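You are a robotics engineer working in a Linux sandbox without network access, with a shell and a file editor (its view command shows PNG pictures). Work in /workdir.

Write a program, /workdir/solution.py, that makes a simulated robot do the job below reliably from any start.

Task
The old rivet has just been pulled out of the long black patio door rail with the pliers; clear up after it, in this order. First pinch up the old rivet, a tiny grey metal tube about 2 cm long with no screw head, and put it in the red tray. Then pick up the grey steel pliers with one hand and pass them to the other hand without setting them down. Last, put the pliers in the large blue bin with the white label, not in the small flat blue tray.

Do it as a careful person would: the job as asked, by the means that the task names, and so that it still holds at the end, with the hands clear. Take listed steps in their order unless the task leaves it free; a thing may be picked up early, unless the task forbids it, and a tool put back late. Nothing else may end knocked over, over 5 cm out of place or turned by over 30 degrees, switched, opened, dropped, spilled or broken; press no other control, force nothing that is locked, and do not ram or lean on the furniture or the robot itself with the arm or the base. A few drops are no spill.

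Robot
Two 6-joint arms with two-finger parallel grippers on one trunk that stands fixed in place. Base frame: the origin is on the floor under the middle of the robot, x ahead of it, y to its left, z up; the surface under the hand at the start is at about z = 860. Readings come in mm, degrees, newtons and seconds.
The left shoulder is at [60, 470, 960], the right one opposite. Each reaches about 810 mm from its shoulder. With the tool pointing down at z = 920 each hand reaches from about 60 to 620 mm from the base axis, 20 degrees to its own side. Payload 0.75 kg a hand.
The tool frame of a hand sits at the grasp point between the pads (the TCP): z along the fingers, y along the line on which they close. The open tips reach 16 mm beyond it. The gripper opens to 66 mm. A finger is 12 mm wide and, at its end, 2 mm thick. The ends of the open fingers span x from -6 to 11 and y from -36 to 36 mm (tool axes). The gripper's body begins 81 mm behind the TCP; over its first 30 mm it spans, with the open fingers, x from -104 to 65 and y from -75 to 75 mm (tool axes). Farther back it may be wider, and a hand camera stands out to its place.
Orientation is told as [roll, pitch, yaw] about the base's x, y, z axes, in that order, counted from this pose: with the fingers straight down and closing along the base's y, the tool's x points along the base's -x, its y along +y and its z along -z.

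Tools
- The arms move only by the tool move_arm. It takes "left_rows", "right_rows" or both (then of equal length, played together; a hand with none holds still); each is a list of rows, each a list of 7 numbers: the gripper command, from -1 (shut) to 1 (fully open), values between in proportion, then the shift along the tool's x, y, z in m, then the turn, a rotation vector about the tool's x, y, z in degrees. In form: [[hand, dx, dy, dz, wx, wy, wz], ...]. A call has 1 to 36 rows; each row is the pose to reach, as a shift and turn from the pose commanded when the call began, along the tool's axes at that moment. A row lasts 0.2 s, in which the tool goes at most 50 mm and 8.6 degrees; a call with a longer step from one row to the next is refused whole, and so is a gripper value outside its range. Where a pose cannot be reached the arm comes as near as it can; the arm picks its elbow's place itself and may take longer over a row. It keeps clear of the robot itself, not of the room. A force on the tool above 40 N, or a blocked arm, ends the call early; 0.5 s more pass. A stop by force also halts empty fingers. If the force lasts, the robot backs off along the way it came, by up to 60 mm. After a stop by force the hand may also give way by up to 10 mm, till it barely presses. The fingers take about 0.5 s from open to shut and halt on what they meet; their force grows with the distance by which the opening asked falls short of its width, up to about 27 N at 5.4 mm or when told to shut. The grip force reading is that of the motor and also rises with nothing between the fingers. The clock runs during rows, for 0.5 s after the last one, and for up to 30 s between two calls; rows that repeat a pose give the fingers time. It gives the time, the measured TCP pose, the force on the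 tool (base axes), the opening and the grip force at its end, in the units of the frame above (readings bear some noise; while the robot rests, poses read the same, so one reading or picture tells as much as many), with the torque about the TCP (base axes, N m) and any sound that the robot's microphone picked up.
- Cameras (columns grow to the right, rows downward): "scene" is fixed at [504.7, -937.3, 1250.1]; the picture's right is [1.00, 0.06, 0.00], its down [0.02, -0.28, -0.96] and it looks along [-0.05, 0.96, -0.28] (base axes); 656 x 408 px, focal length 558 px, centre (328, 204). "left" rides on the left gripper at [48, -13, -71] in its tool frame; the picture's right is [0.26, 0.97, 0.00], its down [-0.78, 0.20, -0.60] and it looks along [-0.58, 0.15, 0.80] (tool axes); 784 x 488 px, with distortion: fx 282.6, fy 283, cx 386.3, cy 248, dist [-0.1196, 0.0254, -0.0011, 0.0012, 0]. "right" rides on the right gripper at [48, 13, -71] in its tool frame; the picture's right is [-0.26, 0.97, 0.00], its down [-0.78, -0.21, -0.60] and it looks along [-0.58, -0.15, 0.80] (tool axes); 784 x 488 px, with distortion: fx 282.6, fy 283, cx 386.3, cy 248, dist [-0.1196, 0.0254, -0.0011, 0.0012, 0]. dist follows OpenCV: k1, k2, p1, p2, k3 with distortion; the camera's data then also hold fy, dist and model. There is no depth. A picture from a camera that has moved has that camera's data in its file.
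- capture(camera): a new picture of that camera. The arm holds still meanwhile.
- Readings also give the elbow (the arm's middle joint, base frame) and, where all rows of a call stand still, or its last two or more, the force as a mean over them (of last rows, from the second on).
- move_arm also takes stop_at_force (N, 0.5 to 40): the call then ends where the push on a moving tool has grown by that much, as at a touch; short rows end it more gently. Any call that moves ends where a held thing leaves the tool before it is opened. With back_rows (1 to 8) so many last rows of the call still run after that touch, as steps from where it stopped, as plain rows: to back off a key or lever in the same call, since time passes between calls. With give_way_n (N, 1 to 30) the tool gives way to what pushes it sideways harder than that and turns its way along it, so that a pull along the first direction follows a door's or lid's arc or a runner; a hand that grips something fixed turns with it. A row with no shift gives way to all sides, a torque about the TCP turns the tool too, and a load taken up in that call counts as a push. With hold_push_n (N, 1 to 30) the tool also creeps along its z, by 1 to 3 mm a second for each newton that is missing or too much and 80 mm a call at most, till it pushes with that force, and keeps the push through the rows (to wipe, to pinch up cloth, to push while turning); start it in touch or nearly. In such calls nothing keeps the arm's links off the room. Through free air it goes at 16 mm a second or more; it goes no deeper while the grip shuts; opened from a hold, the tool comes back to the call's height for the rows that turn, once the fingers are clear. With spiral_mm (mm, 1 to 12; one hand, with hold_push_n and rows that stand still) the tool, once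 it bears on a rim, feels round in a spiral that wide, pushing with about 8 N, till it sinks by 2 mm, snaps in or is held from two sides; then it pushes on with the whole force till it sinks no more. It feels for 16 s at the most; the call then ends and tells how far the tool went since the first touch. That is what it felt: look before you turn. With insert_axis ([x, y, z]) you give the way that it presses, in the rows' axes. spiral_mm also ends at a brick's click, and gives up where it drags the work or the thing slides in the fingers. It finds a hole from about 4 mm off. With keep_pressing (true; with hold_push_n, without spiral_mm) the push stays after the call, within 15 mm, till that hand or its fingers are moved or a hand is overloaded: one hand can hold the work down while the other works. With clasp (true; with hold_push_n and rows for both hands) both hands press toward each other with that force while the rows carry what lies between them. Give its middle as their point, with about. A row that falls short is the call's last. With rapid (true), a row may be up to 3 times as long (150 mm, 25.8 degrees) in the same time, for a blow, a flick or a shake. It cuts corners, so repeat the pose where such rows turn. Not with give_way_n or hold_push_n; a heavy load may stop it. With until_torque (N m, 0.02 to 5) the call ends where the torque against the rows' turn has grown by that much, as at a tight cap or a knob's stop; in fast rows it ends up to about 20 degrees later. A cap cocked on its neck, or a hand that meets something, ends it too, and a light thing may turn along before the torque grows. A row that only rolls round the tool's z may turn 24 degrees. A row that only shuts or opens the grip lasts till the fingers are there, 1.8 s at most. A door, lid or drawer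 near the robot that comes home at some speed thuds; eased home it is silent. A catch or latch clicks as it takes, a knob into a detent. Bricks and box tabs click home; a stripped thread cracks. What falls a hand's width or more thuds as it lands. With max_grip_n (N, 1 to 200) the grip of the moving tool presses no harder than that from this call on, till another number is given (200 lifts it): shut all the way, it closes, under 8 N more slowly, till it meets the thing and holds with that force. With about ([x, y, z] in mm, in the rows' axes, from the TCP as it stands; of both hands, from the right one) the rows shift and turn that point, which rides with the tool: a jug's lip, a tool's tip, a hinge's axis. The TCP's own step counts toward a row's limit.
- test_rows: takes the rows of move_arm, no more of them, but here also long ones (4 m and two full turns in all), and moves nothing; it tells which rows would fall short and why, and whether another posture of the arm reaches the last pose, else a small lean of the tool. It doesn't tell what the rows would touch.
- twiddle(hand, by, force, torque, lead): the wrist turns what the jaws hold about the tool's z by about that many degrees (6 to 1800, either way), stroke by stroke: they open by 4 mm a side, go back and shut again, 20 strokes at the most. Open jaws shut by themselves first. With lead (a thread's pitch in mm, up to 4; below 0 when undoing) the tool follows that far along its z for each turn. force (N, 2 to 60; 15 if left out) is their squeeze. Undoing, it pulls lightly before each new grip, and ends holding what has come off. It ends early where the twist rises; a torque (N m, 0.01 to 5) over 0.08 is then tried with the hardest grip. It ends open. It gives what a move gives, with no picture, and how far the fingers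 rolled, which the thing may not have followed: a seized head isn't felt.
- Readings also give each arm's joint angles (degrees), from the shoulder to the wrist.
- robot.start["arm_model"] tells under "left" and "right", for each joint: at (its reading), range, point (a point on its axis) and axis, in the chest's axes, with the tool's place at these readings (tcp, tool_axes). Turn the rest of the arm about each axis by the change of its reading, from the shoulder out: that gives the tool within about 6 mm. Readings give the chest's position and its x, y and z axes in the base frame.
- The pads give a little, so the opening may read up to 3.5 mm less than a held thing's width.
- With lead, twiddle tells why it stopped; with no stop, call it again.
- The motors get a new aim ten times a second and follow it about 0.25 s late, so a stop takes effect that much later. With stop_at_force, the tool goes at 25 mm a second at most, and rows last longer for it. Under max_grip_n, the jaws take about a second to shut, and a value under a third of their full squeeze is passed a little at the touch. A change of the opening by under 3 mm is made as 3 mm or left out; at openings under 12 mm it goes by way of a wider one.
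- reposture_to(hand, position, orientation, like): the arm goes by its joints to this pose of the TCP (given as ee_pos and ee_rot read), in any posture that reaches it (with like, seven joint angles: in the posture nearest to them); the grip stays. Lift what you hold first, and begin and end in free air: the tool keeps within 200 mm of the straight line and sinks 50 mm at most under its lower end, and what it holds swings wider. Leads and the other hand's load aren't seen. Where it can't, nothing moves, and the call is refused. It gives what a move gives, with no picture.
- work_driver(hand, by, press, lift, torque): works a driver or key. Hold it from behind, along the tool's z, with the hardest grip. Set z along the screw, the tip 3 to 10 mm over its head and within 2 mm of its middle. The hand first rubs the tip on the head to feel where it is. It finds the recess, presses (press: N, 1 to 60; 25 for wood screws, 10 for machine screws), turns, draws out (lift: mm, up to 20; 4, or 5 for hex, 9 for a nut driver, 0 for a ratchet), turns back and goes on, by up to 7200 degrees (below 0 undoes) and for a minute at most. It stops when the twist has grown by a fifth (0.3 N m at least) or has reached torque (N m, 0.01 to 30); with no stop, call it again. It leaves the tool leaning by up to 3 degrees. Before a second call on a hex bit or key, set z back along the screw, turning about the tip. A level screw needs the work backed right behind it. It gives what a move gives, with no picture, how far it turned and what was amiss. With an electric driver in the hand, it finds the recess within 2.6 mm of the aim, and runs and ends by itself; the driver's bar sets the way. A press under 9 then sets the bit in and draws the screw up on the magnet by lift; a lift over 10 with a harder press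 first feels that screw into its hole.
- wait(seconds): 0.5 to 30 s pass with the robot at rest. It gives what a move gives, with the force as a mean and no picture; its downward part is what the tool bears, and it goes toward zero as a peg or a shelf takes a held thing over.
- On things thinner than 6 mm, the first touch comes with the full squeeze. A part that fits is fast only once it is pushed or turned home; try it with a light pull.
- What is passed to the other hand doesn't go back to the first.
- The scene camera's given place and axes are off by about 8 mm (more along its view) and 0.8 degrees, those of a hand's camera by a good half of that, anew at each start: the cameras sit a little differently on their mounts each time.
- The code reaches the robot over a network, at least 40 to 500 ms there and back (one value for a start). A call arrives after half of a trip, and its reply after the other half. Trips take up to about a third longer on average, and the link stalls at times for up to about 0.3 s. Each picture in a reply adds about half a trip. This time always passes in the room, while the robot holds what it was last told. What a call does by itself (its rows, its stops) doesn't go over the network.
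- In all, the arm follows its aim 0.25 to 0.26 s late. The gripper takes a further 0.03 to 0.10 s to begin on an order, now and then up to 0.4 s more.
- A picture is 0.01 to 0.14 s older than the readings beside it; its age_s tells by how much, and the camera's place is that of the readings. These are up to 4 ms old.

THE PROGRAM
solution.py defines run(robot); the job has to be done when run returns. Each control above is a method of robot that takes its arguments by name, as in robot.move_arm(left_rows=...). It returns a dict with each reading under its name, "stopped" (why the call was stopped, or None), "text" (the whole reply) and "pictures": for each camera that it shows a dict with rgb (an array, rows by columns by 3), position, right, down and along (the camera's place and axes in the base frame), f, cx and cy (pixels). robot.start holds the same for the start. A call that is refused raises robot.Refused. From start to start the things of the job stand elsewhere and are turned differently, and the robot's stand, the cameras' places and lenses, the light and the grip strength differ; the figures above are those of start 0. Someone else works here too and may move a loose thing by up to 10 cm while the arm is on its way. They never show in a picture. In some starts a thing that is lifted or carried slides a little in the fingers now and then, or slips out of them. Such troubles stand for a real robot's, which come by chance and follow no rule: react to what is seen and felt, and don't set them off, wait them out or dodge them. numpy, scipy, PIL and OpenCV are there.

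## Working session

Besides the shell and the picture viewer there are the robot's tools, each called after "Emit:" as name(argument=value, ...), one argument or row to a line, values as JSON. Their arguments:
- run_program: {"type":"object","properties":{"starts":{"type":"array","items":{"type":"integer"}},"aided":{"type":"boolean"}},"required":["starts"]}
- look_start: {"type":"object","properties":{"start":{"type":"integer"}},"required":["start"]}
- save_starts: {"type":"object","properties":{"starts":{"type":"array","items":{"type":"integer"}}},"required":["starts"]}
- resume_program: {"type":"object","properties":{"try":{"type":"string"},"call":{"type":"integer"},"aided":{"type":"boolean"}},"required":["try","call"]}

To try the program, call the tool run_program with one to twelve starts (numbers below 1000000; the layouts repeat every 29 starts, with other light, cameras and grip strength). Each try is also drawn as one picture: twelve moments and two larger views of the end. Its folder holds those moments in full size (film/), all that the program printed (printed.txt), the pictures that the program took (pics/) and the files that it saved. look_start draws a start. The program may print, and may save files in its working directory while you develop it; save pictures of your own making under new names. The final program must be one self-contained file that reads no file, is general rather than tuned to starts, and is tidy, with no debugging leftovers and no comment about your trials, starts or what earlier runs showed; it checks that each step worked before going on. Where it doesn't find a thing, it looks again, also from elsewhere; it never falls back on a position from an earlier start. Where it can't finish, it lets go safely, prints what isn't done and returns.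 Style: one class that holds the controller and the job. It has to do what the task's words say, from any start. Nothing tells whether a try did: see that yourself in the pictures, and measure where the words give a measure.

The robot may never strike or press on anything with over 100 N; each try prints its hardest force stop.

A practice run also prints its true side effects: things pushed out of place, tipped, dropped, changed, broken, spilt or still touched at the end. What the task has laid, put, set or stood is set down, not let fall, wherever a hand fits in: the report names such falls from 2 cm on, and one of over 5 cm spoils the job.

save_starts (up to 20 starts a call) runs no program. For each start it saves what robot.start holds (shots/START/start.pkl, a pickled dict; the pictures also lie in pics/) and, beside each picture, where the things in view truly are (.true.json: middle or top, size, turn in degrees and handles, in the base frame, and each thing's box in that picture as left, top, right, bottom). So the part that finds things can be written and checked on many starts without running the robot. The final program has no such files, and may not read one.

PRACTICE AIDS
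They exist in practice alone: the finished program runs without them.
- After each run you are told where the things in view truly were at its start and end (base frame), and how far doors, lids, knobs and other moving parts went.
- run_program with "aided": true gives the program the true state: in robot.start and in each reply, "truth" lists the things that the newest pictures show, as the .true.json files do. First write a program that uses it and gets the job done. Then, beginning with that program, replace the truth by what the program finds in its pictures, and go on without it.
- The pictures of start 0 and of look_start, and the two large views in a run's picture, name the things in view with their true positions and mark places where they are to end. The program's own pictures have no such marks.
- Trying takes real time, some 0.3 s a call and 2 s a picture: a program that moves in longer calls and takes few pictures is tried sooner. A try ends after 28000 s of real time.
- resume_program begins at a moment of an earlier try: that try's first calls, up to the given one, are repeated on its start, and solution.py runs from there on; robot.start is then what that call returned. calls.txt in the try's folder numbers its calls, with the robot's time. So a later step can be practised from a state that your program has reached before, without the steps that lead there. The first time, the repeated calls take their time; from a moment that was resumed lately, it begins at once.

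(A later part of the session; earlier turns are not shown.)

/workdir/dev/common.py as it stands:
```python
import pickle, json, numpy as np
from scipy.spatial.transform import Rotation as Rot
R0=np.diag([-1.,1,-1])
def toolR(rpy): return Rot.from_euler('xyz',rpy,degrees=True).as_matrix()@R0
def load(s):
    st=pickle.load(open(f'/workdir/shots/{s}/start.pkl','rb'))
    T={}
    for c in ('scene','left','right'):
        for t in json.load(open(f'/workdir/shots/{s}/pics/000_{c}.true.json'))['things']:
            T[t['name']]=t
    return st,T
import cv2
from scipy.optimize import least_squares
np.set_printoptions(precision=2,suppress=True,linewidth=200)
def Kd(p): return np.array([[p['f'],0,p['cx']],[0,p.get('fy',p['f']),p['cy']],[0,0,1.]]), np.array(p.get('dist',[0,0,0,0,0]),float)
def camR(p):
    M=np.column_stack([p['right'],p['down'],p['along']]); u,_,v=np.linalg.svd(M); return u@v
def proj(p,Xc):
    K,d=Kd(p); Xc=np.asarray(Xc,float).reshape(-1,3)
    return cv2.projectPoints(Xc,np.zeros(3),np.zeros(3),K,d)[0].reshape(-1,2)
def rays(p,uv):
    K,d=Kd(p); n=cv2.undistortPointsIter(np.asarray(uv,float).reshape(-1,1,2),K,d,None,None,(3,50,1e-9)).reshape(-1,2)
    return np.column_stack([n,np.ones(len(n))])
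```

```bash
cd /workdir; cat dev/err.py dev/shape.py dev/plfit.py dev/base.py; cat solution.py | tail -60
```

```text
from common import *
from vis import *
import sys,time
MR={'right':np.array([[-0.2563, -0.7758, -0.5766], [0.9666, -0.2055, -0.1531], [0.0002, -0.5966, 0.8026]]),'left':np.array([[0.2558, -0.7759, -0.5767], [0.9667, 0.2054, 0.1525], [0.0001, -0.5965, 0.8026]])}
MT={'right':np.array([48,12.7,-71.]),'left':np.array([48,-12.7,-71.])}
def mount(st,h):
    p=st['pictures'][h]; return calibrate_mount(lens_of(p),p['rgb'].mean(2).astype(np.float32),MR[h],MT[h],st[h+'_grip_width'])
def truepose(pic,pos,rpy,w,mt,T,rad=8,taper=0,draw=None):
    lens=lens_of(pic); Rt=tool_axes(rpy); pos=np.array(pos)
    hid=finger_mask(lens,mt[0],mt[1],w).astype(np.float32); red,blue=colour_masks(pic['rgb'])
    objs=[]
    for n,mk in(('red scrap tray',red),('blue roller bin',blue)):
        t=T[n]; objs.append((box_points(t['size'],rad,taper)@turn([0,0,t['yaw']]).T+[*t['centre'][:2],860],cv2.GaussianBlur(mk.astype(np.float32),(0,0),1)))
    def cam(x):
        R=turn(x[3:])@Rt; return R@mt[0],pos+x[:3]+R@mt[1]
    x=np.zeros(6)
    for reach in(40,30,20,12,6,3):
        R,t=cam(x); O=[]
        for P,soft in objs:
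            X=(P-t)@R
            if (X[:,2]<20).any(): continue
            ijs=hull_samples(lens,X); uv,n=outline_of(lens,X,*ijs); O.append((P,ijs,*mask_edges(lens,soft,hid,uv,n,reach)))
        def res(x):
            R,t=cam(x); out=[]
            for P,ijs,q,ok in O:
                uv,n=outline_of(lens,(P-t)@R,*ijs); out.append(((q-uv)*n).sum(1)[ok]/(reach/6))
            return np.r_[np.concatenate(out),x/[10,10,10,5,5,5]]
        f=least_squares(res,x,loss='cauchy'); x=f.x
    if draw is not None:
        im=pic['rgb'][...,::-1].copy(); R,t=cam(x); im[hid>0,1]+=40
        for P,ijs,q,ok in O:
            for u,o in zip(outline_of(lens,(P-t)@R,*ijs)[0],ok): cv2.circle(im,tuple(np.round(u).astype(int)),1,(0,255,0) if o else (0,0,255),-1)
        draw.append(im)
    return x,[int(o[3].sum()) for o in O],np.median(np.abs(f.fun[:-6]))/2,cam(x)
if __name__=='__main__':
    D=[]
    for s in range(0,14):
        st,T=load(s)
        for h in('right','left'):
            t0=time.time(); mt=mount(st,h); t1=time.time()
            r=truepose(st['pictures'][h],st[h+'_ee_pos'],st[h+'_ee_rot'],66,mt,T,draw=D)
            print(s,h,'mount',mt[3],round(mt[2],2),'| err',r[0],r[1],round(r[2],2),round(t1-t0,2))
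    cv2.imwrite('m.png',np.vstack([np.hstack(D[0:2]),np.hstack(D[8:10])]))
from err import *
from scipy.sparse import lil_matrix
V=[]
for s in range(0,29):
    st,T=load(s)
    for h in('right','left'):
        mt=mount(st,h); p=st['pictures'][h]
        r=truepose(p,st[h+'_ee_pos'],st[h+'_ee_rot'],66,mt,T); V.append((p,r[3],finger_mask(lens_of(p),mt[0],mt[1],66).astype(np.float32),T,h,st,mt))
def sharp(rgb,q,n):
    s=np.arange(-2,2.01,.25); Q=q[:,None]+s[:,None]*n[:,None]; im=cv2.GaussianBlur(rgb.astype(np.float32),(0,0),.6)
    g=sum((sample(im[...,c],Q+.7*n[:,None])-sample(im[...,c],Q-.7*n[:,None]))**2 for c in range(3)); j=g.argmax(1)
    return Q[np.arange(len(j)),j],(j>0)&(j<len(s)-1)
O=[]
for p,(R,t),hid,T,h,st,mt in V:
    lens=lens_of(p); oo=[]
    for k,(n,mk) in enumerate(zip(('red scrap tray','blue roller bin'),colour_masks(p['rgb']))):
        tt=T[n]; X=(box_points(tt['size'])@turn([0,0,tt['yaw']]).T+[*tt['centre'][:2],860]-t)@R
        if (X[:,2]<20).any(): continue
        ijs=hull_samples(lens,X,5); uv,nn=outline_of(lens,X,*ijs); q,ok=mask_edges(lens,cv2.GaussianBlur(mk.astype(np.float32),(0,0),1),hid,uv,nn,3)
        q,ok2=sharp(p['rgb'],q,nn); oo.append((k,tt,ijs,q,ok&ok2))
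    O.append(oo)
def res(x):
    out=[]
    for v,(p,(R,t),hid,T,h,st,mt) in enumerate(V):
        c=x[11+6*v:17+6*v]; R2=turn(c[3:])@R; t2=t+c[:3]; lens=lens_of(p); r=[]
        for k,tt,ijs,q,ok in O[v]:
            g=x[5*k:5*k+5]; X=(box_points(np.array(tt['size'])+g[:3],8+g[3],g[4])@turn([0,0,tt['yaw']]).T+[*tt['centre'][:2],860]-t2)@R2
            uv,n=outline_of(lens,X,*ijs); r.append((((q-uv)*n).sum(1)[ok]-x[10])/.5)
        out.append(np.r_[np.concatenate(r),c/[30,30,30,8,8,8]])
    return out
x0=np.zeros(11+6*len(V)); r0=res(x0); S=lil_matrix((sum(map(len,r0)),len(x0))); a=0
for v,r in enumerate(r0): S[a:a+len(r),:11]=1; S[a:a+len(r),11+6*v:17+6*v]=1; a+=len(r)
f=least_squares(lambda x:np.concatenate(res(x)),x0,jac_sparsity=S,loss='soft_l1',max_nfev=30,x_scale='jac',diff_step=None)
print(f.x[:11],np.median(np.abs(f.fun))*.5)
E_={'right':[],'left':[]}
for v,(p,(R,t),hid,T,h,st,mt) in enumerate(V):
    c=f.x[11+6*v:17+6*v]; Rt=turn(c[3:])@R@mt[0].T; pos=t+c[:3]-Rt@mt[1]
    E_[h].append(np.r_[pos-st[h+'_ee_pos'],Rot.from_matrix(Rt@toolR(st[h+'_ee_rot']).T).as_rotvec(degrees=True)])
for h in E_: e=np.array(E_[h]); print(h,np.median(e,0),e.std(0)); print(e[:8])
from err import *
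from scipy.sparse import lil_matrix
# half A: chains of (x,y); outward normal is to the right of the direction of travel
CH=[np.array([(-5,13.3),(13,14),(20,13.5),(26.3,12.2),(33,9.6),(39.6,6.3)])[::-1],
    np.array([(40.8,4.5),(40.8,1.5)])[::-1],
    np.array([(39.6,1.3),(30.5,1)])[::-1],
    np.array([(27,4),(22,5.2),(16.3,3.8)])[::-1],
    np.array([(-8,-13.5),(-20,-13.4),(-31.7,-13.8),(-54,-19),(-74,-22.8),(-94,-25.3),(-114,-26.5),(-134,-26.3),(-153,-24)])[::-1],
    np.array([(-157.2,-22.3),(-157.2,-20.7)])[::-1],
    np.array([(-153,-19),(-134,-21),(-114,-21),(-94,-19.5),(-74,-17),(-54,-12.5),(-33,-5.5)])[::-1]]
ZS=[(-4,4),(-4,4),(-4,4),(-4,4),(-4,4),(-4,4),(-4,4)]
def normals(c):
    d=unit(np.gradient(c,axis=0)); return np.column_stack([d[:,1],-d[:,0]])
cnt=[[8 if np.linalg.norm(b-a)<3.1 else max(1,int(np.linalg.norm(b-a)/2.5)) for a,b in zip(c,c[1:])] for c in CH]
def model(off,hinge,th):
    P=[];D=[];Z=[];k=0
    for c,n in zip(CH,cnt):
        c=c+normals(c)*off[k:k+len(c),None]; k+=len(c)
        for a,b,m in zip(c,c[1:],n):
            p=a+(np.arange(m)[:,None]+.5)/m*(b-a); P+=list(p); D+=[unit(b-a)]*m; Z+=[(0 if -31<x<11 else -th,th) for x,y in p]
    P,D,Z=np.array(P),np.array(D),np.array(Z); T=turn([0,0,hinge/2])[:2,:2]; P=P@T.T;D=D@T.T
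    N=np.column_stack([D[:,1],-D[:,0]])
    return np.vstack([P,P*[1,-1]]),np.vstack([N,N*[1,-1]]),np.vstack([Z,-Z[:,::-1]])
def sil(lens,M,R,t):
    P,N,Z=M; c=-t@R; facing=((c[:2]-P)*N).sum(1)>0
    z=np.where(facing==(c[2]>0),Z[:,0],Z[:,1]); X=np.column_stack([P,z]); Tg=np.column_stack([-N[:,1],N[:,0],0*z]); O=np.column_stack([N,0*z])
    uv=to_pixels(lens,X@R.T+t); d=unit(to_pixels(lens,(X+.1*Tg)@R.T+t)-uv); n=np.column_stack([d[:,1],-d[:,0]])
    return uv,n*np.sign(((to_pixels(lens,(X+.1*O)@R.T+t)-uv)*n).sum(1))[:,None]
st,T=load(0); mt=mount(st,'right'); V=[]
for run,which in(('004',(0,1,2)),('003',(0,1,2))):
    k=0
    for tag,r in pickle.load(open(f'../runs/{run}_start0/log.pkl','rb')):
        if tag=='cap right':
            if k in which:
                p=r['pictures']['right']; Rt=camR(p)@MR['right'].T; pos=p['position']-Rt@MT['right']; R=Rt@mt[0]; t=pos+Rt@mt[1]
                Ro=turn([0,0,-165-5.5]); to=np.array([610,-294,864])+turn([0,0,-165])@[58,6.5,0]
                V.append([p,R.T@Ro,R.T@(to-t),finger_mask(lens_of(p),mt[0],mt[1],66).astype(np.float32),-olive_of(p["rgb"],1)*600])
            k+=1
no=sum(map(len,CH)); off=np.zeros(no); th=3.5; M=model(off,11,th)
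print(M[1][[0,20,40,-30]])
def pose(v,x): return v[1]@turn(x[3:]),v[2]+v[1]@x[:3]
X=np.zeros((len(V),6))
for i,v in enumerate(V):
    best=-1
    for dx in range(-24,25,2):
        for dy in range(-16,17,2):
            for a in (-4,-2,0,2,4):
                uv,n=sil(lens_of(v[0]),M,*pose(v,np.array([dx,dy,0,0,0,a]))); sc=np.clip(sample(v[4],uv+2.5*n)-sample(v[4],uv-2.5*n),-20,40).sum()
                if sc>best: best=sc; X[i]=dx,dy,0,0,0,a
for it,reach in enumerate((10,10,8,6,4,3,2,2,1.5)):
    O=[]
    for v,x in zip(V,X):
        uv,n=sil(lens_of(v[0]),model(off,11,th),*pose(v,x)); s=np.arange(-reach,reach+.01,.125); q=uv[:,None]+s[:,None]*n[:,None]; im=v[4]
        g=sample(im,q+.7*n[:,None])-sample(im,q-.7*n[:,None]); j=g.argmax(1); q=q[np.arange(len(j)),j]
        O.append((q,(g.max(1)>6)&(j>0)&(j<len(s)-1)&in_frame(lens_of(v[0]),q)&(sample(v[3],q)<.1)))
    def res(y):
        M=model(y[:no],11,4+y[no]); r=[]
        for v,x,(q,ok) in zip(V,y[no+1:].reshape(-1,6),O):
            uv,n=sil(lens_of(v[0]),M,*pose(v,x)); r+=[((q-uv)*n).sum(1)*ok/(reach/4),x/[15,15,4,3,3,4]]
        return np.r_[np.concatenate(r),y[:no]/(.7 if it>1 else .01),(y[no]+.5)/.001,y[[6,7,22,23]]/.01]
    f=least_squares(res,np.r_[off,th-4,X.ravel()],loss='cauchy',max_nfev=15); off=f.x[:no]; th=4+f.x[no]; X=f.x[no+1:].reshape(-1,6); print(reach,np.median(np.abs(f.fun[f.fun!=0]))*reach/4,th,[int(o[1].sum()) for o in O])
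print(X); k=0
for c in CH: print(np.round(c+normals(c)*off[k:k+len(c),None],1).tolist()); k+=len(c)
ims=[]
for v,x,(q,ok) in list(zip(V,X,O))[1::2]:
    uv,n=sil(lens_of(v[0]),model(off,11,th),*pose(v,x)); im=cv2.resize(v[0]['rgb'][...,::-1],None,fx=2,fy=2,interpolation=cv2.INTER_CUBIC)
    for u,o in zip(uv,ok): cv2.circle(im,tuple(np.round(u*2+.5).astype(int)),1,(0,255,0) if o else(0,0,255),-1)
    ims.append(im[:750,540:960])
cv2.imwrite('m.png',np.hstack(ims))
import pickle
import numpy as np
from scipy.spatial.transform import Rotation as Rot
np.set_printoptions(precision=1,suppress=True,linewidth=200)
R0=np.diag([-1.,1,-1])
def toolR(rpy): return Rot.from_euler('xyz',rpy,degrees=True).as_matrix()@R0
class B:
    def __init__(s,robot):
        s.r=robot; s.st=dict(robot.start); s.log=[]; s.grip={'left':1.,'right':1.}
        s.truth={t['name']:t for t in robot.start.get('truth',[])} if isinstance(robot.start.get('truth'),list) else robot.start.get('truth')
        s.keep('start',robot.start)
    def keep(s,tag,rep):
        for k,v in rep.items():
            if k!='pictures': s.st[k]=v
        s.log.append((tag,dict(rep)))
        return rep
    def save(s): pickle.dump(s.log,open('log.pkl','wb'))
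    def pose(s,h): return np.array(s.st[h+'_ee_pos'],float),toolR(s.st[h+'_ee_rot'])
    def rows(s,h,p,R,step=35,turn=7,n=None):
        p0,Rc=s.pose(h)
        d=Rc.T@(np.array(p,float)-p0); w=Rot.from_matrix(Rc.T@R).as_rotvec(degrees=True)
        n=n or int(max(1,np.ceil(np.linalg.norm(d)/step),np.ceil(np.linalg.norm(w)/turn)))
        return [[s.grip[h],*(d*k/n/1000),*(w*k/n)] for k in range(1,n+1)]
    def go(s,h,p,R,grip=None,hold=1,step=35,turn=7,**kw):
        if grip is not None: s.grip[h]=grip
        rows=s.rows(h,p,R,step,turn); rows+= [rows[-1]]*hold
        rep=s.keep('go',s.r.move_arm(**{h+'_rows':[[float(x) for x in r] for r in rows]},**kw))
        s.show(h,rep,np.array(p,float)); return rep
    def shift(s,h,d,grip=None,n=1,hold=1,**kw):
        if grip is not None: s.grip[h]=grip
        d=s.pose(h)[1].T@np.array(d,float)/1000
        rows=[[s.grip[h],*(d*k/n),0,0,0] for k in range(1,n+1)]; rows+=[rows[-1]]*hold
        rep=s.keep('shift',s.r.move_arm(**{h+'_rows':[[float(x) for x in r] for r in rows]},**kw))
        s.show(h,rep); return rep
    def show(s,h,rep,p=None):
        print(len(s.log)-1,'t',rep['time_s'],h,'want',p,'pos',rep[h+'_ee_pos'],'rot',rep[h+'_ee_rot'],'F',rep[h+'_contact_force'],'w',rep[h+'_grip_width'],rep[h+'_grip_force'],rep['stopped'],list(rep.get('pictures',{})))
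    def cap(s,c): return s.keep('cap '+c,s.r.capture(camera=c))
def down(yaw=0,tilt=0,az=0):
    a=np.radians(az)
    return Rot.from_rotvec(np.array([np.sin(a),-np.cos(a),0])*tilt,degrees=True).as_matrix()@toolR([0,0,yaw])
    P=X[i]+s*(X[j]-X[i]); uv=to_pixels(lens,P); d=unit(to_pixels(lens,P+.01*(X[j]-X[i]))-uv)
    return uv,np.stack([d[:,1],-d[:,0]],-1)
def mask_edges(lens,soft,hidden,uv,n,reach):
    s=np.arange(-reach,reach+.01,.5); q=uv[:,None]+s[:,None]*n[:,None]; v=sample(soft,q)
    cross=(v[:,:-1]>=.5)&(v[:,1:]<.5); cost=np.where(cross,np.abs(s[:-1]+.25),1e3); k=cost.argmin(1); r=np.arange(len(k))
    q=q[r,k]+n*(.5*(v[r,k]-.5)/np.maximum(v[r,k]-v[r,k+1],1e-6)).clip(0,.5)[:,None]
    ok=(cost[r,k]<1e3)&in_frame(lens,q)&(sample(hidden,q+2*n)<.5)
    return q,ok
import numpy as np
from scipy.spatial.transform import Rotation
from types import SimpleNamespace as Rec
JOINTS=[0,1,3,4,5,6]
def arm_of(start,hand):
    m=start['arm_model'][hand]; C=np.array(start['chest axes'],float).T; o=np.array(start['chest position'],float)
    P=np.array(m['point'])[JOINTS]@C.T+o; at=np.array(m['at'])[JOINTS]; tcp=C@m['tcp']+o
    upper,fore=P[2]-P[1],P[4]-P[2]
    crook=at[2]-np.degrees(np.arccos(unit(upper)@unit(fore)))
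    s=np.sign(m['axis'][0][2])
    return Rec(shoulder=P[1],upper=np.linalg.norm(upper),fore=np.linalg.norm(fore),hand=np.linalg.norm(tcp-P[4]),crook=crook,sign=np.array([s,1,1,s,1,s]),range=np.array(m['range'],float)[JOINTS])
def forward(arm,q):
    q=np.asarray(q,float)*arm.sign
    e=lambda seq,*a:Rotation.from_euler(seq,np.stack(a,-1),degrees=True).as_matrix()
    up=e('ZY',q[...,0],q[...,1]+arm.crook); fo=e('ZY',q[...,0],q[...,1]+q[...,2]); R=fo@e('ZYZ',q[...,3],q[...,4],q[...,5])
    return arm.shoulder+arm.upper*up[...,2]+arm.fore*fo[...,2]+arm.hand*R[...,2],R
def inverse(arm,p,R):
    w=p-arm.hand*R[...,2]-arm.shoulder; d=np.linalg.norm(w,axis=-1); a,b=arm.upper,arm.fore
    bend=np.arccos(np.clip((d*d-a*a-b*b)/(2*a*b),-1,1))
    lean=np.arctan2(np.hypot(w[...,0],w[...,1]),w[...,2])-np.arctan2(b*np.sin(bend),a+b*np.cos(bend))
    yaw=np.arctan2(w[...,1],w[...,0])
    M=np.swapaxes(Rotation.from_euler('ZY',np.stack([yaw,lean+bend],-1)).as_matrix(),-1,-2)@R
    q=np.degrees(np.stack([yaw,lean,bend,np.arctan2(M[...,1,2],M[...,0,2]),np.arccos(np.clip(M[...,2,2],-1,1)),np.arctan2(M[...,2,1],-M[...,2,0])],-1))
    return (q+[0,-arm.crook,arm.crook,0,0,0])*arm.sign,d
import pickle
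def run(robot):
    st=robot.start; rng=np.random.default_rng(1); log=[]
    for h,sg in(('right',-1),('left',1)):
        arm=arm_of(st,h); p=np.array(st[h+'_ee_pos']); R=tool_axes(st[h+'_ee_rot']); q=np.array(st[h+'_joint angles'])[JOINTS]
        print(h,inverse(arm,p,R)[0]-q,forward(arm,q)[0]-p,arm)
        rep=robot.move_arm(**{h+'_rows':[[1,0,0,0,0,0,0]]}); log.append((h,q,np.array(rep[h+'_joint angles'])[JOINTS],'init'))
        p=np.array([330,sg*250,1100.]); R=tool_axes([0,0,0])
        rep=robot.reposture_to(hand=h,position=p.tolist(),orientation=[0,0,0]); print(rep['time_s'],rep[h+'_ee_pos'],rep[h+'_ee_rot'])
        qc=inverse(arm,p,R)[0]; log.append((h,qc,np.array(rep[h+'_joint angles'])[JOINTS],'rep'))
        for k in range(32):
            if k%4==0:
                while 1:
                    P=np.array([rng.uniform(350,680),sg*rng.uniform(120,400),rng.uniform(1020,1080)]); Rn=turn([rng.uniform(-25,25),rng.uniform(-35,10),0])@tool_axes([0,0,rng.uniform(-60,60)])
                    qn,d=inverse(arm,P,Rn)
                    if d<595 and qn[4]<120: break
            else:
                qn=qc+rng.normal(0,1,6)*[1,1.5,1.5,1.5,1.5,1.5]
            n=int(np.ceil(np.abs(qn-qc).max()/4)); P,Rs=forward(arm,np.linspace(qc,qn,n+1)[1:])
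            rows=[[1,*(R.T@(a-p)/1000),*Rotation.from_matrix(R.T@b).as_rotvec(degrees=True)] for a,b in zip(P,Rs)]
            if k%2: rows+=[rows[-1]]*2
            rep=robot.move_arm(**{h+'_rows':np.array(rows).tolist()}); p,R,qc=P[-1],Rs[-1],qn
            qm=np.array(rep[h+'_joint angles'])[JOINTS]
            log.append((h,qc,qm,k,rep[h+'_contact_force'],rep['stopped']))
            if k%8<2:
                rep=robot.wait(seconds=1.); log.append((h,qc,np.array(rep[h+'_joint angles'])[JOINTS],'wait'))
        robot.reposture_to(hand=h,position=[330,sg*300,1100.],orientation=[0,0,0])
    pickle.dump(log,open('log.pkl','wb'))
```

View /workdir/start0/pics/000_scene.png

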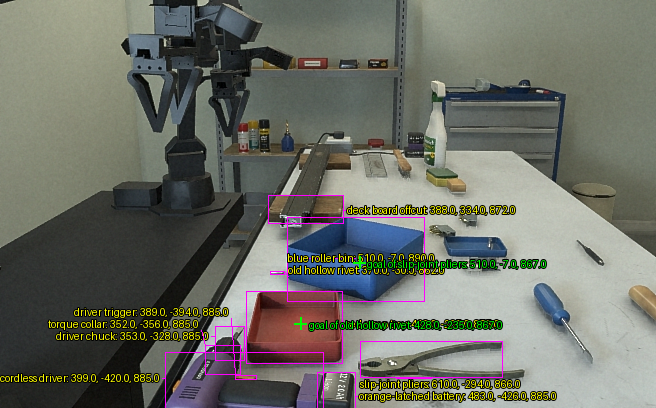

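View /workdir/start0/pics/000_right.png

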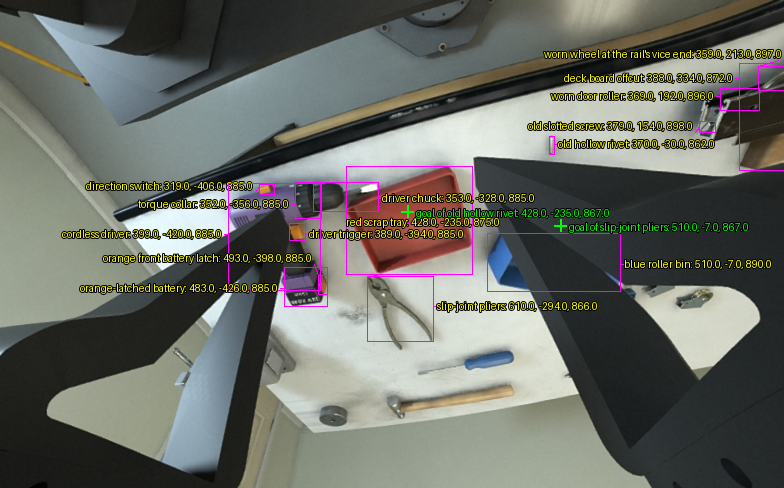

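View /workdir/start0/pics/000_left.png

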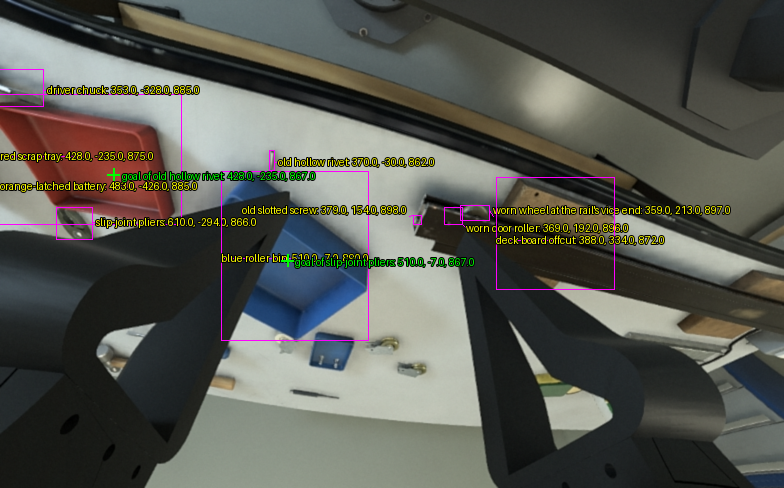

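```bash
cd /workdir; ls runs/003_start0/pics runs/004_start0/pics | grep png; cat dev/mont.py; python3 dev/mont.py dev/m.png 2 1 $(ls runs/004_start0/pics/*right.png | sed -n '2,7p')
```

```text
000_left.png
000_right.png
000_scene.png
002_right.png
004_right.png
007_right.png
009_right.png
010_scene.png
015_right.png
017_right.png
019_right.png
034_right.png
036_right.png
048_right.png
049_scene.png
000_left.png
000_right.png
000_scene.png
002_right.png
004_right.png
007_right.png
009_right.png
011_right.png
014_right.png
016_right.png
055_left.png
056_right.png
057_scene.png
059_left.png
063_left.png
065_left.png
import sys,cv2,numpy as np,os
out=sys.argv[1]; ncol=int(sys.argv[2]); sc=float(sys.argv[3]); fs=sys.argv[4:]
ims=[]
for f in fs:
    im=cv2.imread(f); im=cv2.resize(im,(int(784*sc),int(488*sc)),interpolation=cv2.INTER_AREA)
    cv2.putText(im,os.path.basename(f)[:-4],(5,18),0,0.55,(0,255,255),1,cv2.LINE_AA); ims.append(im)
while len(ims)%ncol: ims.append(np.zeros_like(ims[0]))
cv2.imwrite(out,np.vstack([np.hstack(ims[i:i+ncol]) for i in range(0,len(ims),ncol)]))
```

View /workdir/dev/m.png

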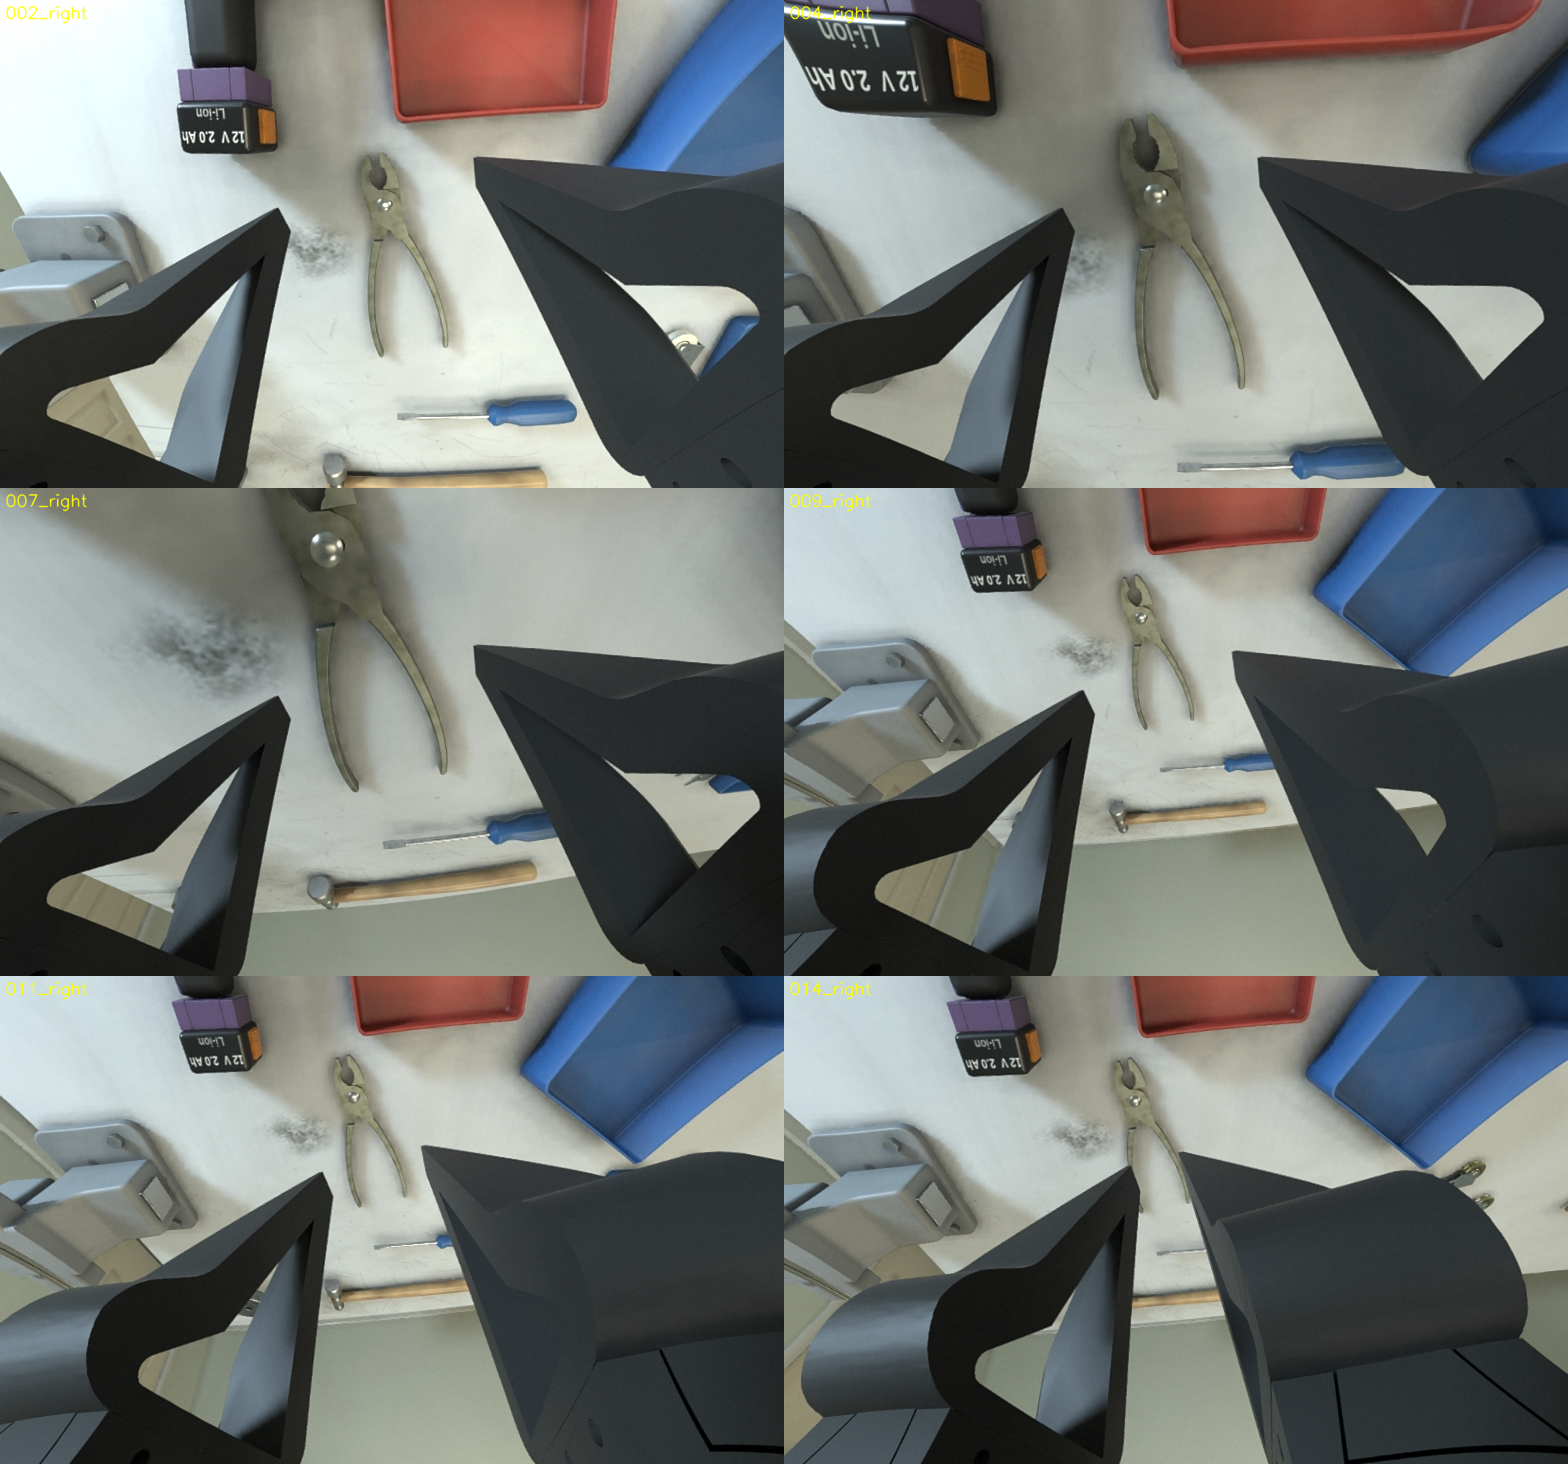

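```bash
cd /workdir/dev; cat > rv.py <<'E'
from err import *
tiles=[]
for s in range(0,30):
    st,T=load(s); col=[]
    for c in('left','right','scene'):
        im=st['pictures'][c]['rgb'][...,::-1]
        th=[t for t in json.load(open(f'../shots/{s}/pics/000_{c}.true.json'))['things'] if t['name']=='old hollow rivet']
        if not th: col.append(np.zeros((100,100,3),np.uint8)); continue
        b=th[0]['box']; u,v=(b[0]+b[2])/2,(b[1]+b[3])/2
        col.append(cv2.resize(cv2.getRectSubPix(np.ascontiguousarray(im),(40,40),(u,v)),(100,100),interpolation=cv2.INTER_CUBIC))
    tiles.append(np.vstack(col))
A=np.vstack([np.hstack(tiles[:15]),np.hstack(tiles[15:])])
fs=['../runs/003_start0/pics/0%d_right.png'%k for k in(15,17,19)]
B=np.hstack([cv2.resize(cv2.imread(f),(500,311),interpolation=cv2.INTER_AREA) for f in fs])
cv2.imwrite('m.png',np.vstack([A,B]))
st,T=load(0)
for k,t in T.items(): print(k,t['centre'],t['size'],t.get('yaw'))
E
python3 rv.py
```

```text
Traceback (most recent call last):
  File "/workdir/dev/rv.py", line 9, in <module>
    b=th[0]['box']; u,v=(b[0]+b[2])/2,(b[1]+b[3])/2
      ~~~~~^^^^^^^
KeyError: 'box'
```

View /workdir/dev/m.png

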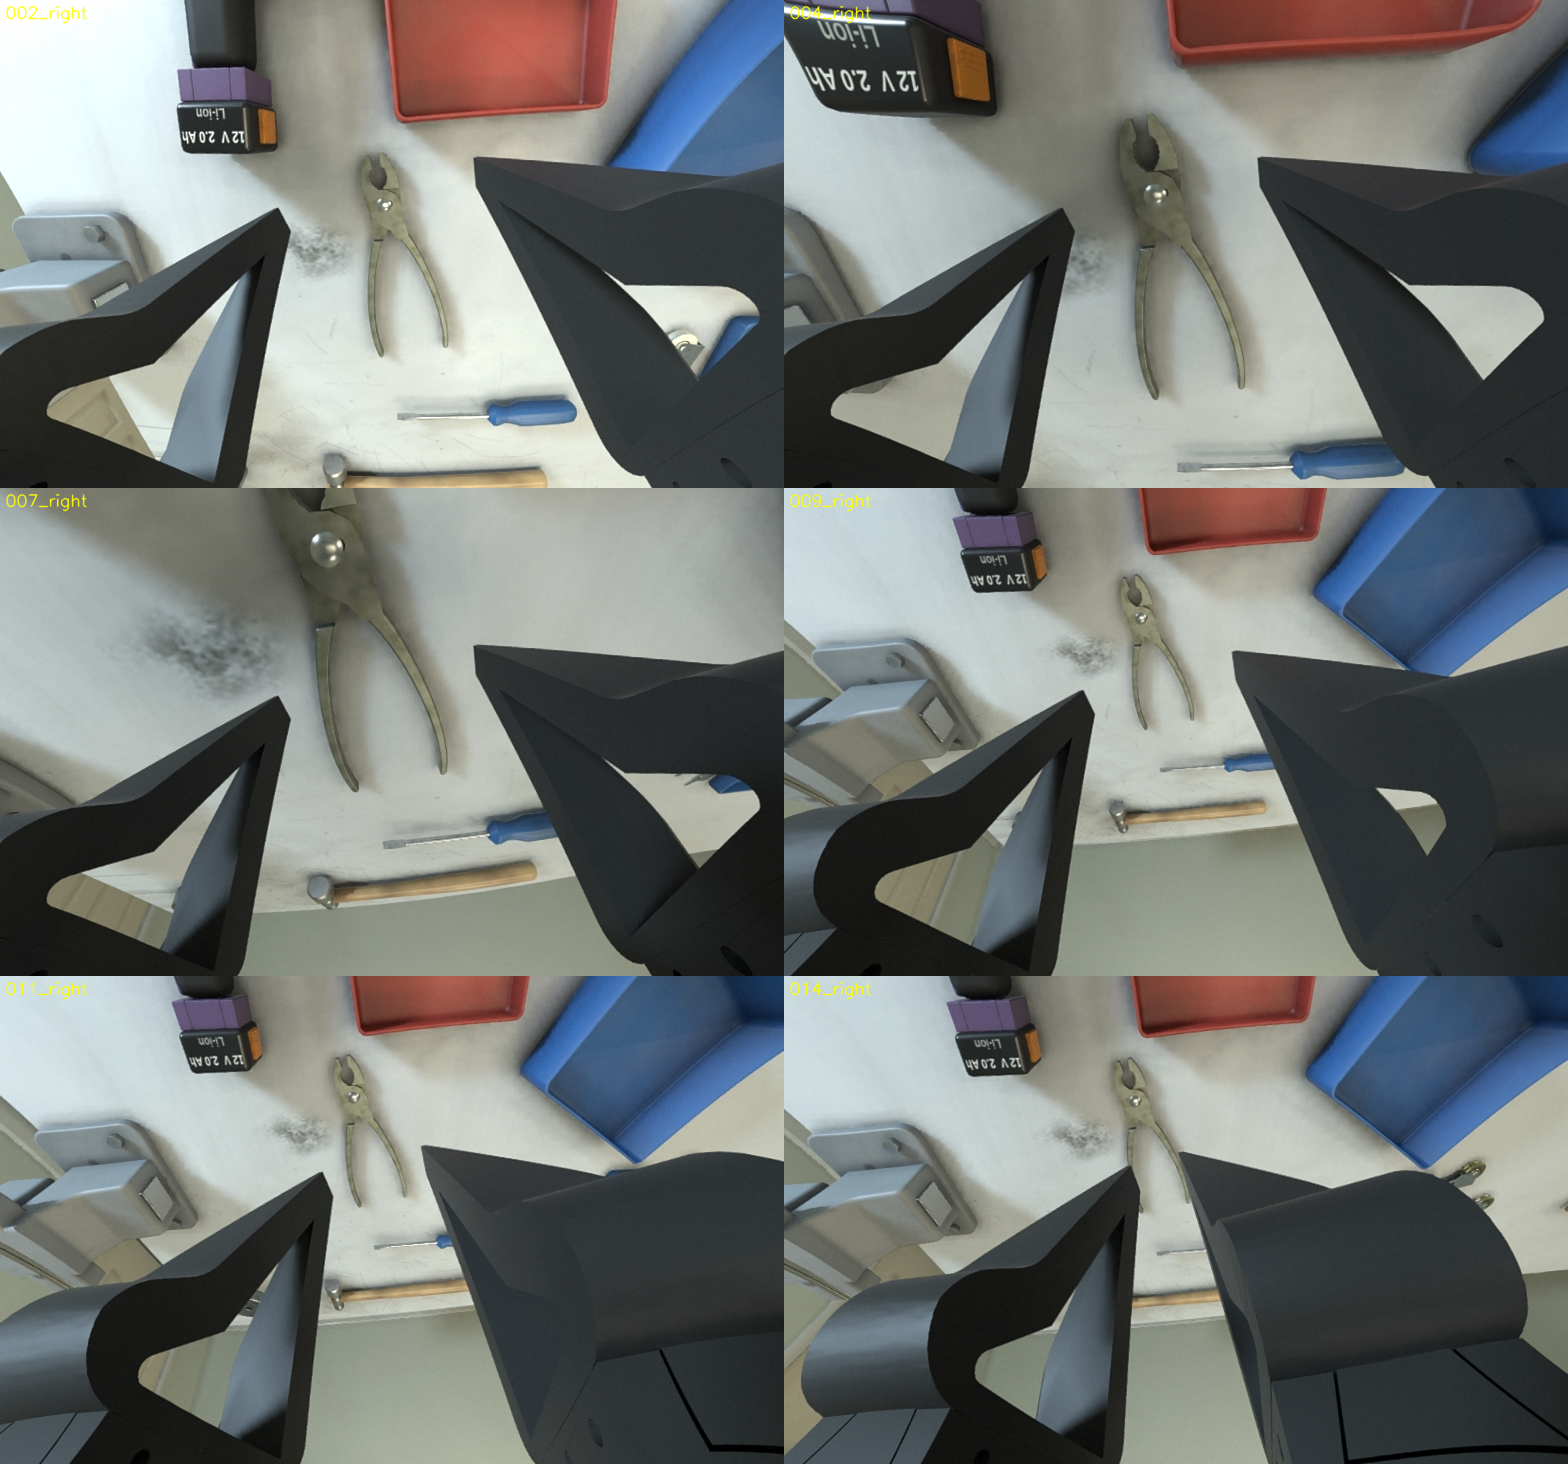

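```bash
cd /workdir/dev; python3 -c "
import json;print(json.load(open('../shots/0/pics/000_left.true.json'))['things'][0])"; K=$(python3 -c "
import json;print([k for k in json.load(open('../shots/0/pics/000_left.true.json'))['things'][0] if 'box' in k or 'pix' in k][0])"); sed -i "s/\['box'\]/['$K']/" rv.py; python3 rv.py
```

```text
{'name': 'old hollow rivet', 'centre': [370.0, -30.0, 862.0], 'size': [5.0, 5.0, 23.0], 'yaw': -90.0, 'tilt': 90, 'foot_top_z': [860.0, 865.0], 'box': [269, 150, 274, 170]}Traceback (most recent call last):
  File "/workdir/dev/rv.py", line 9, in <module>
    b=th[0]['box']; u,v=(b[0]+b[2])/2,(b[1]+b[3])/2
      ~~~~~^^^^^^^
KeyError: 'box'
```

View /workdir/dev/m.png

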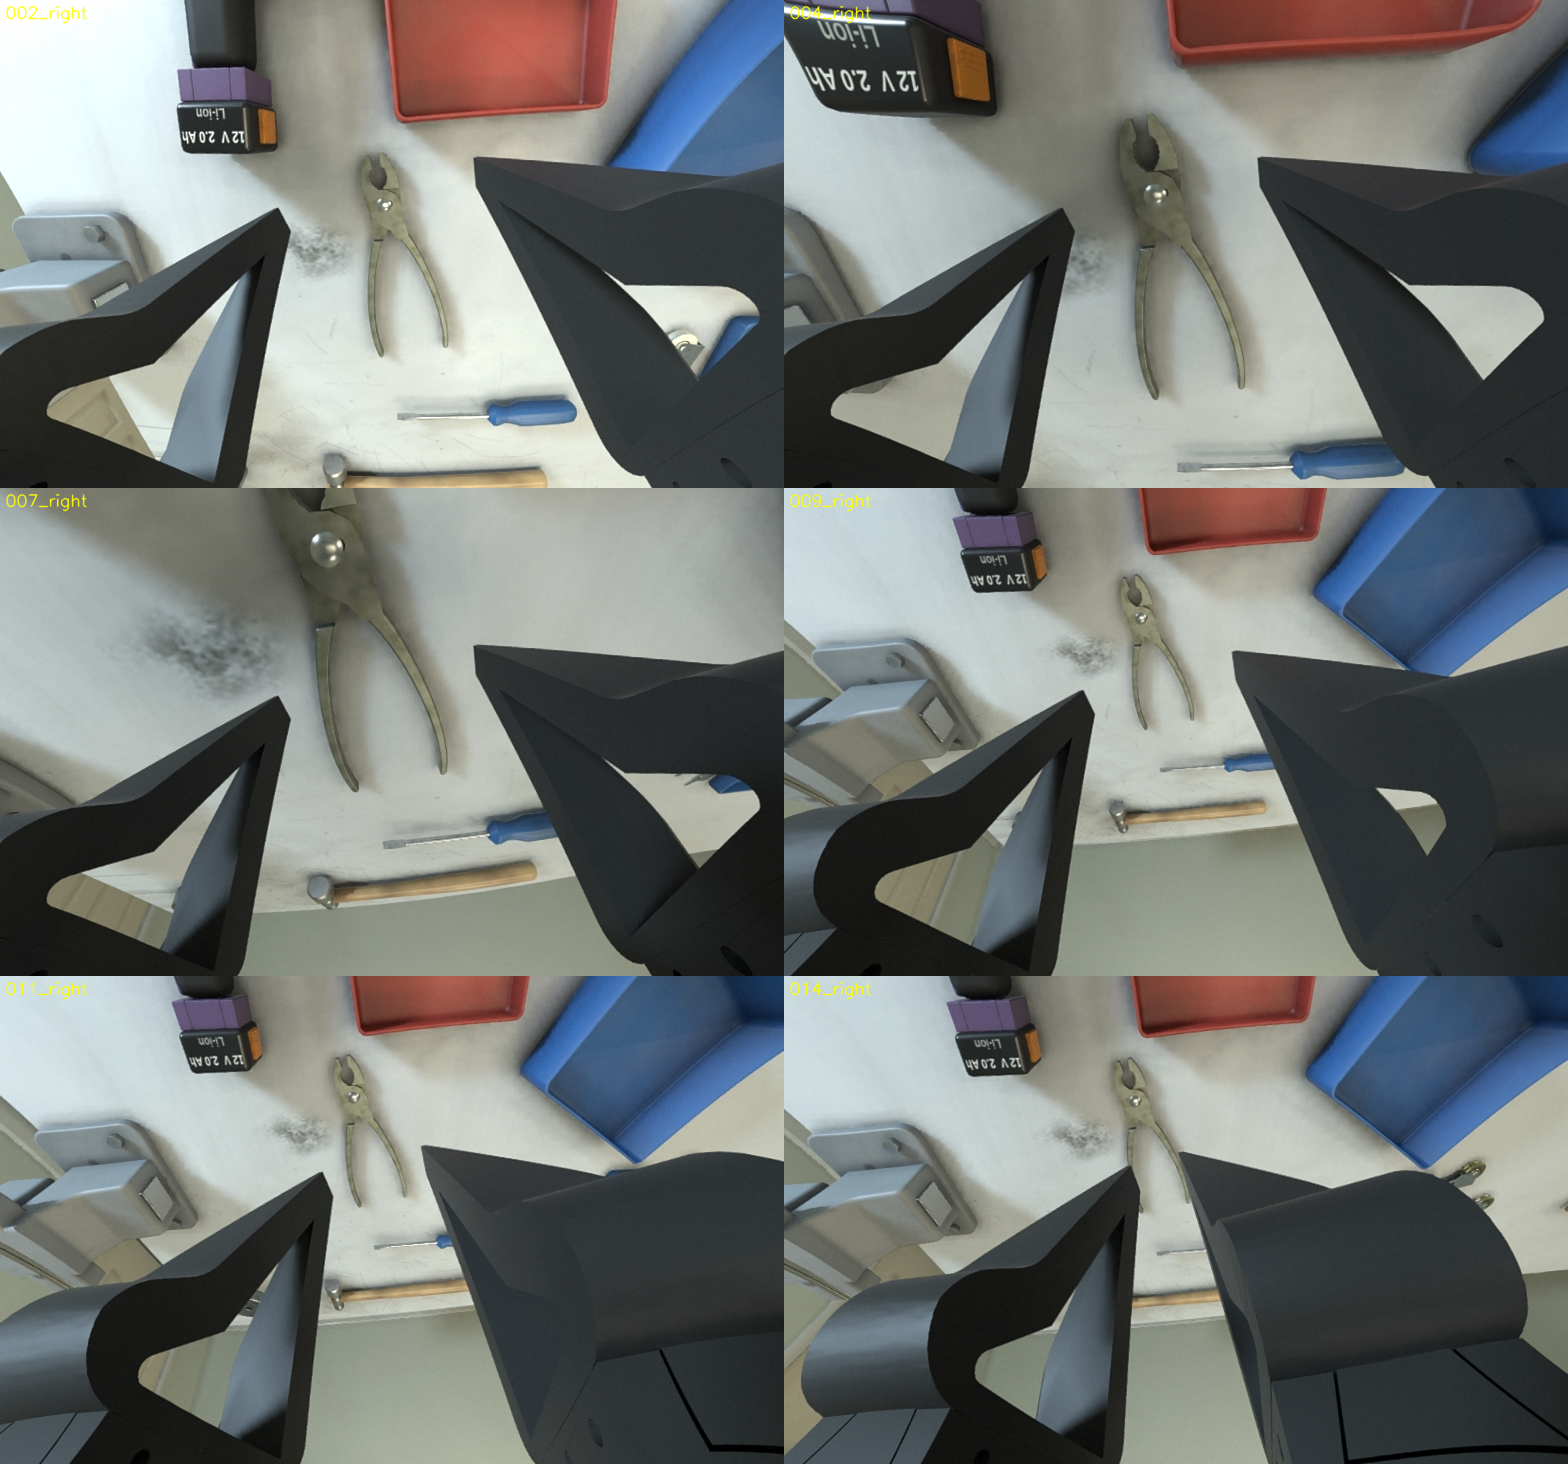

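```bash
cd /workdir/dev; sed -i "s/if t\['name'\]=='old hollow rivet'\]/if t['name']=='old hollow rivet' and 'box' in t]/" rv.py; rm m.png; python3 rv.py
```

```text
old hollow rivet [370.0, -30.0, 862.0] [5.0, 5.0, 23.0] -90.0
red scrap tray [428.0, -235.0, 875.0] [150.0, 120.0, 30.0] 95.0
slip-joint pliers [610.0, -294.0, 866.0] [198.0, 40.0, 12.0] -165.0
blue roller bin [510.0, -7.0, 890.0] [170.0, 200.0, 60.0] 151.0
old slotted screw [379.0, 154.0, 898.0] [12.0, 12.0, 16.0] 0.0
worn door roller [369.0, 192.0, 896.0] [56.0, 29.0, 13.0] -91.0Traceback (most recent call last):
  File "/workdir/dev/rv.py", line 17, in <module>
    for k,t in T.items(): print(k,t['centre'],t['size'],t.get('yaw'))
                                              ~^^^^^^^^
KeyError: 'size'
```

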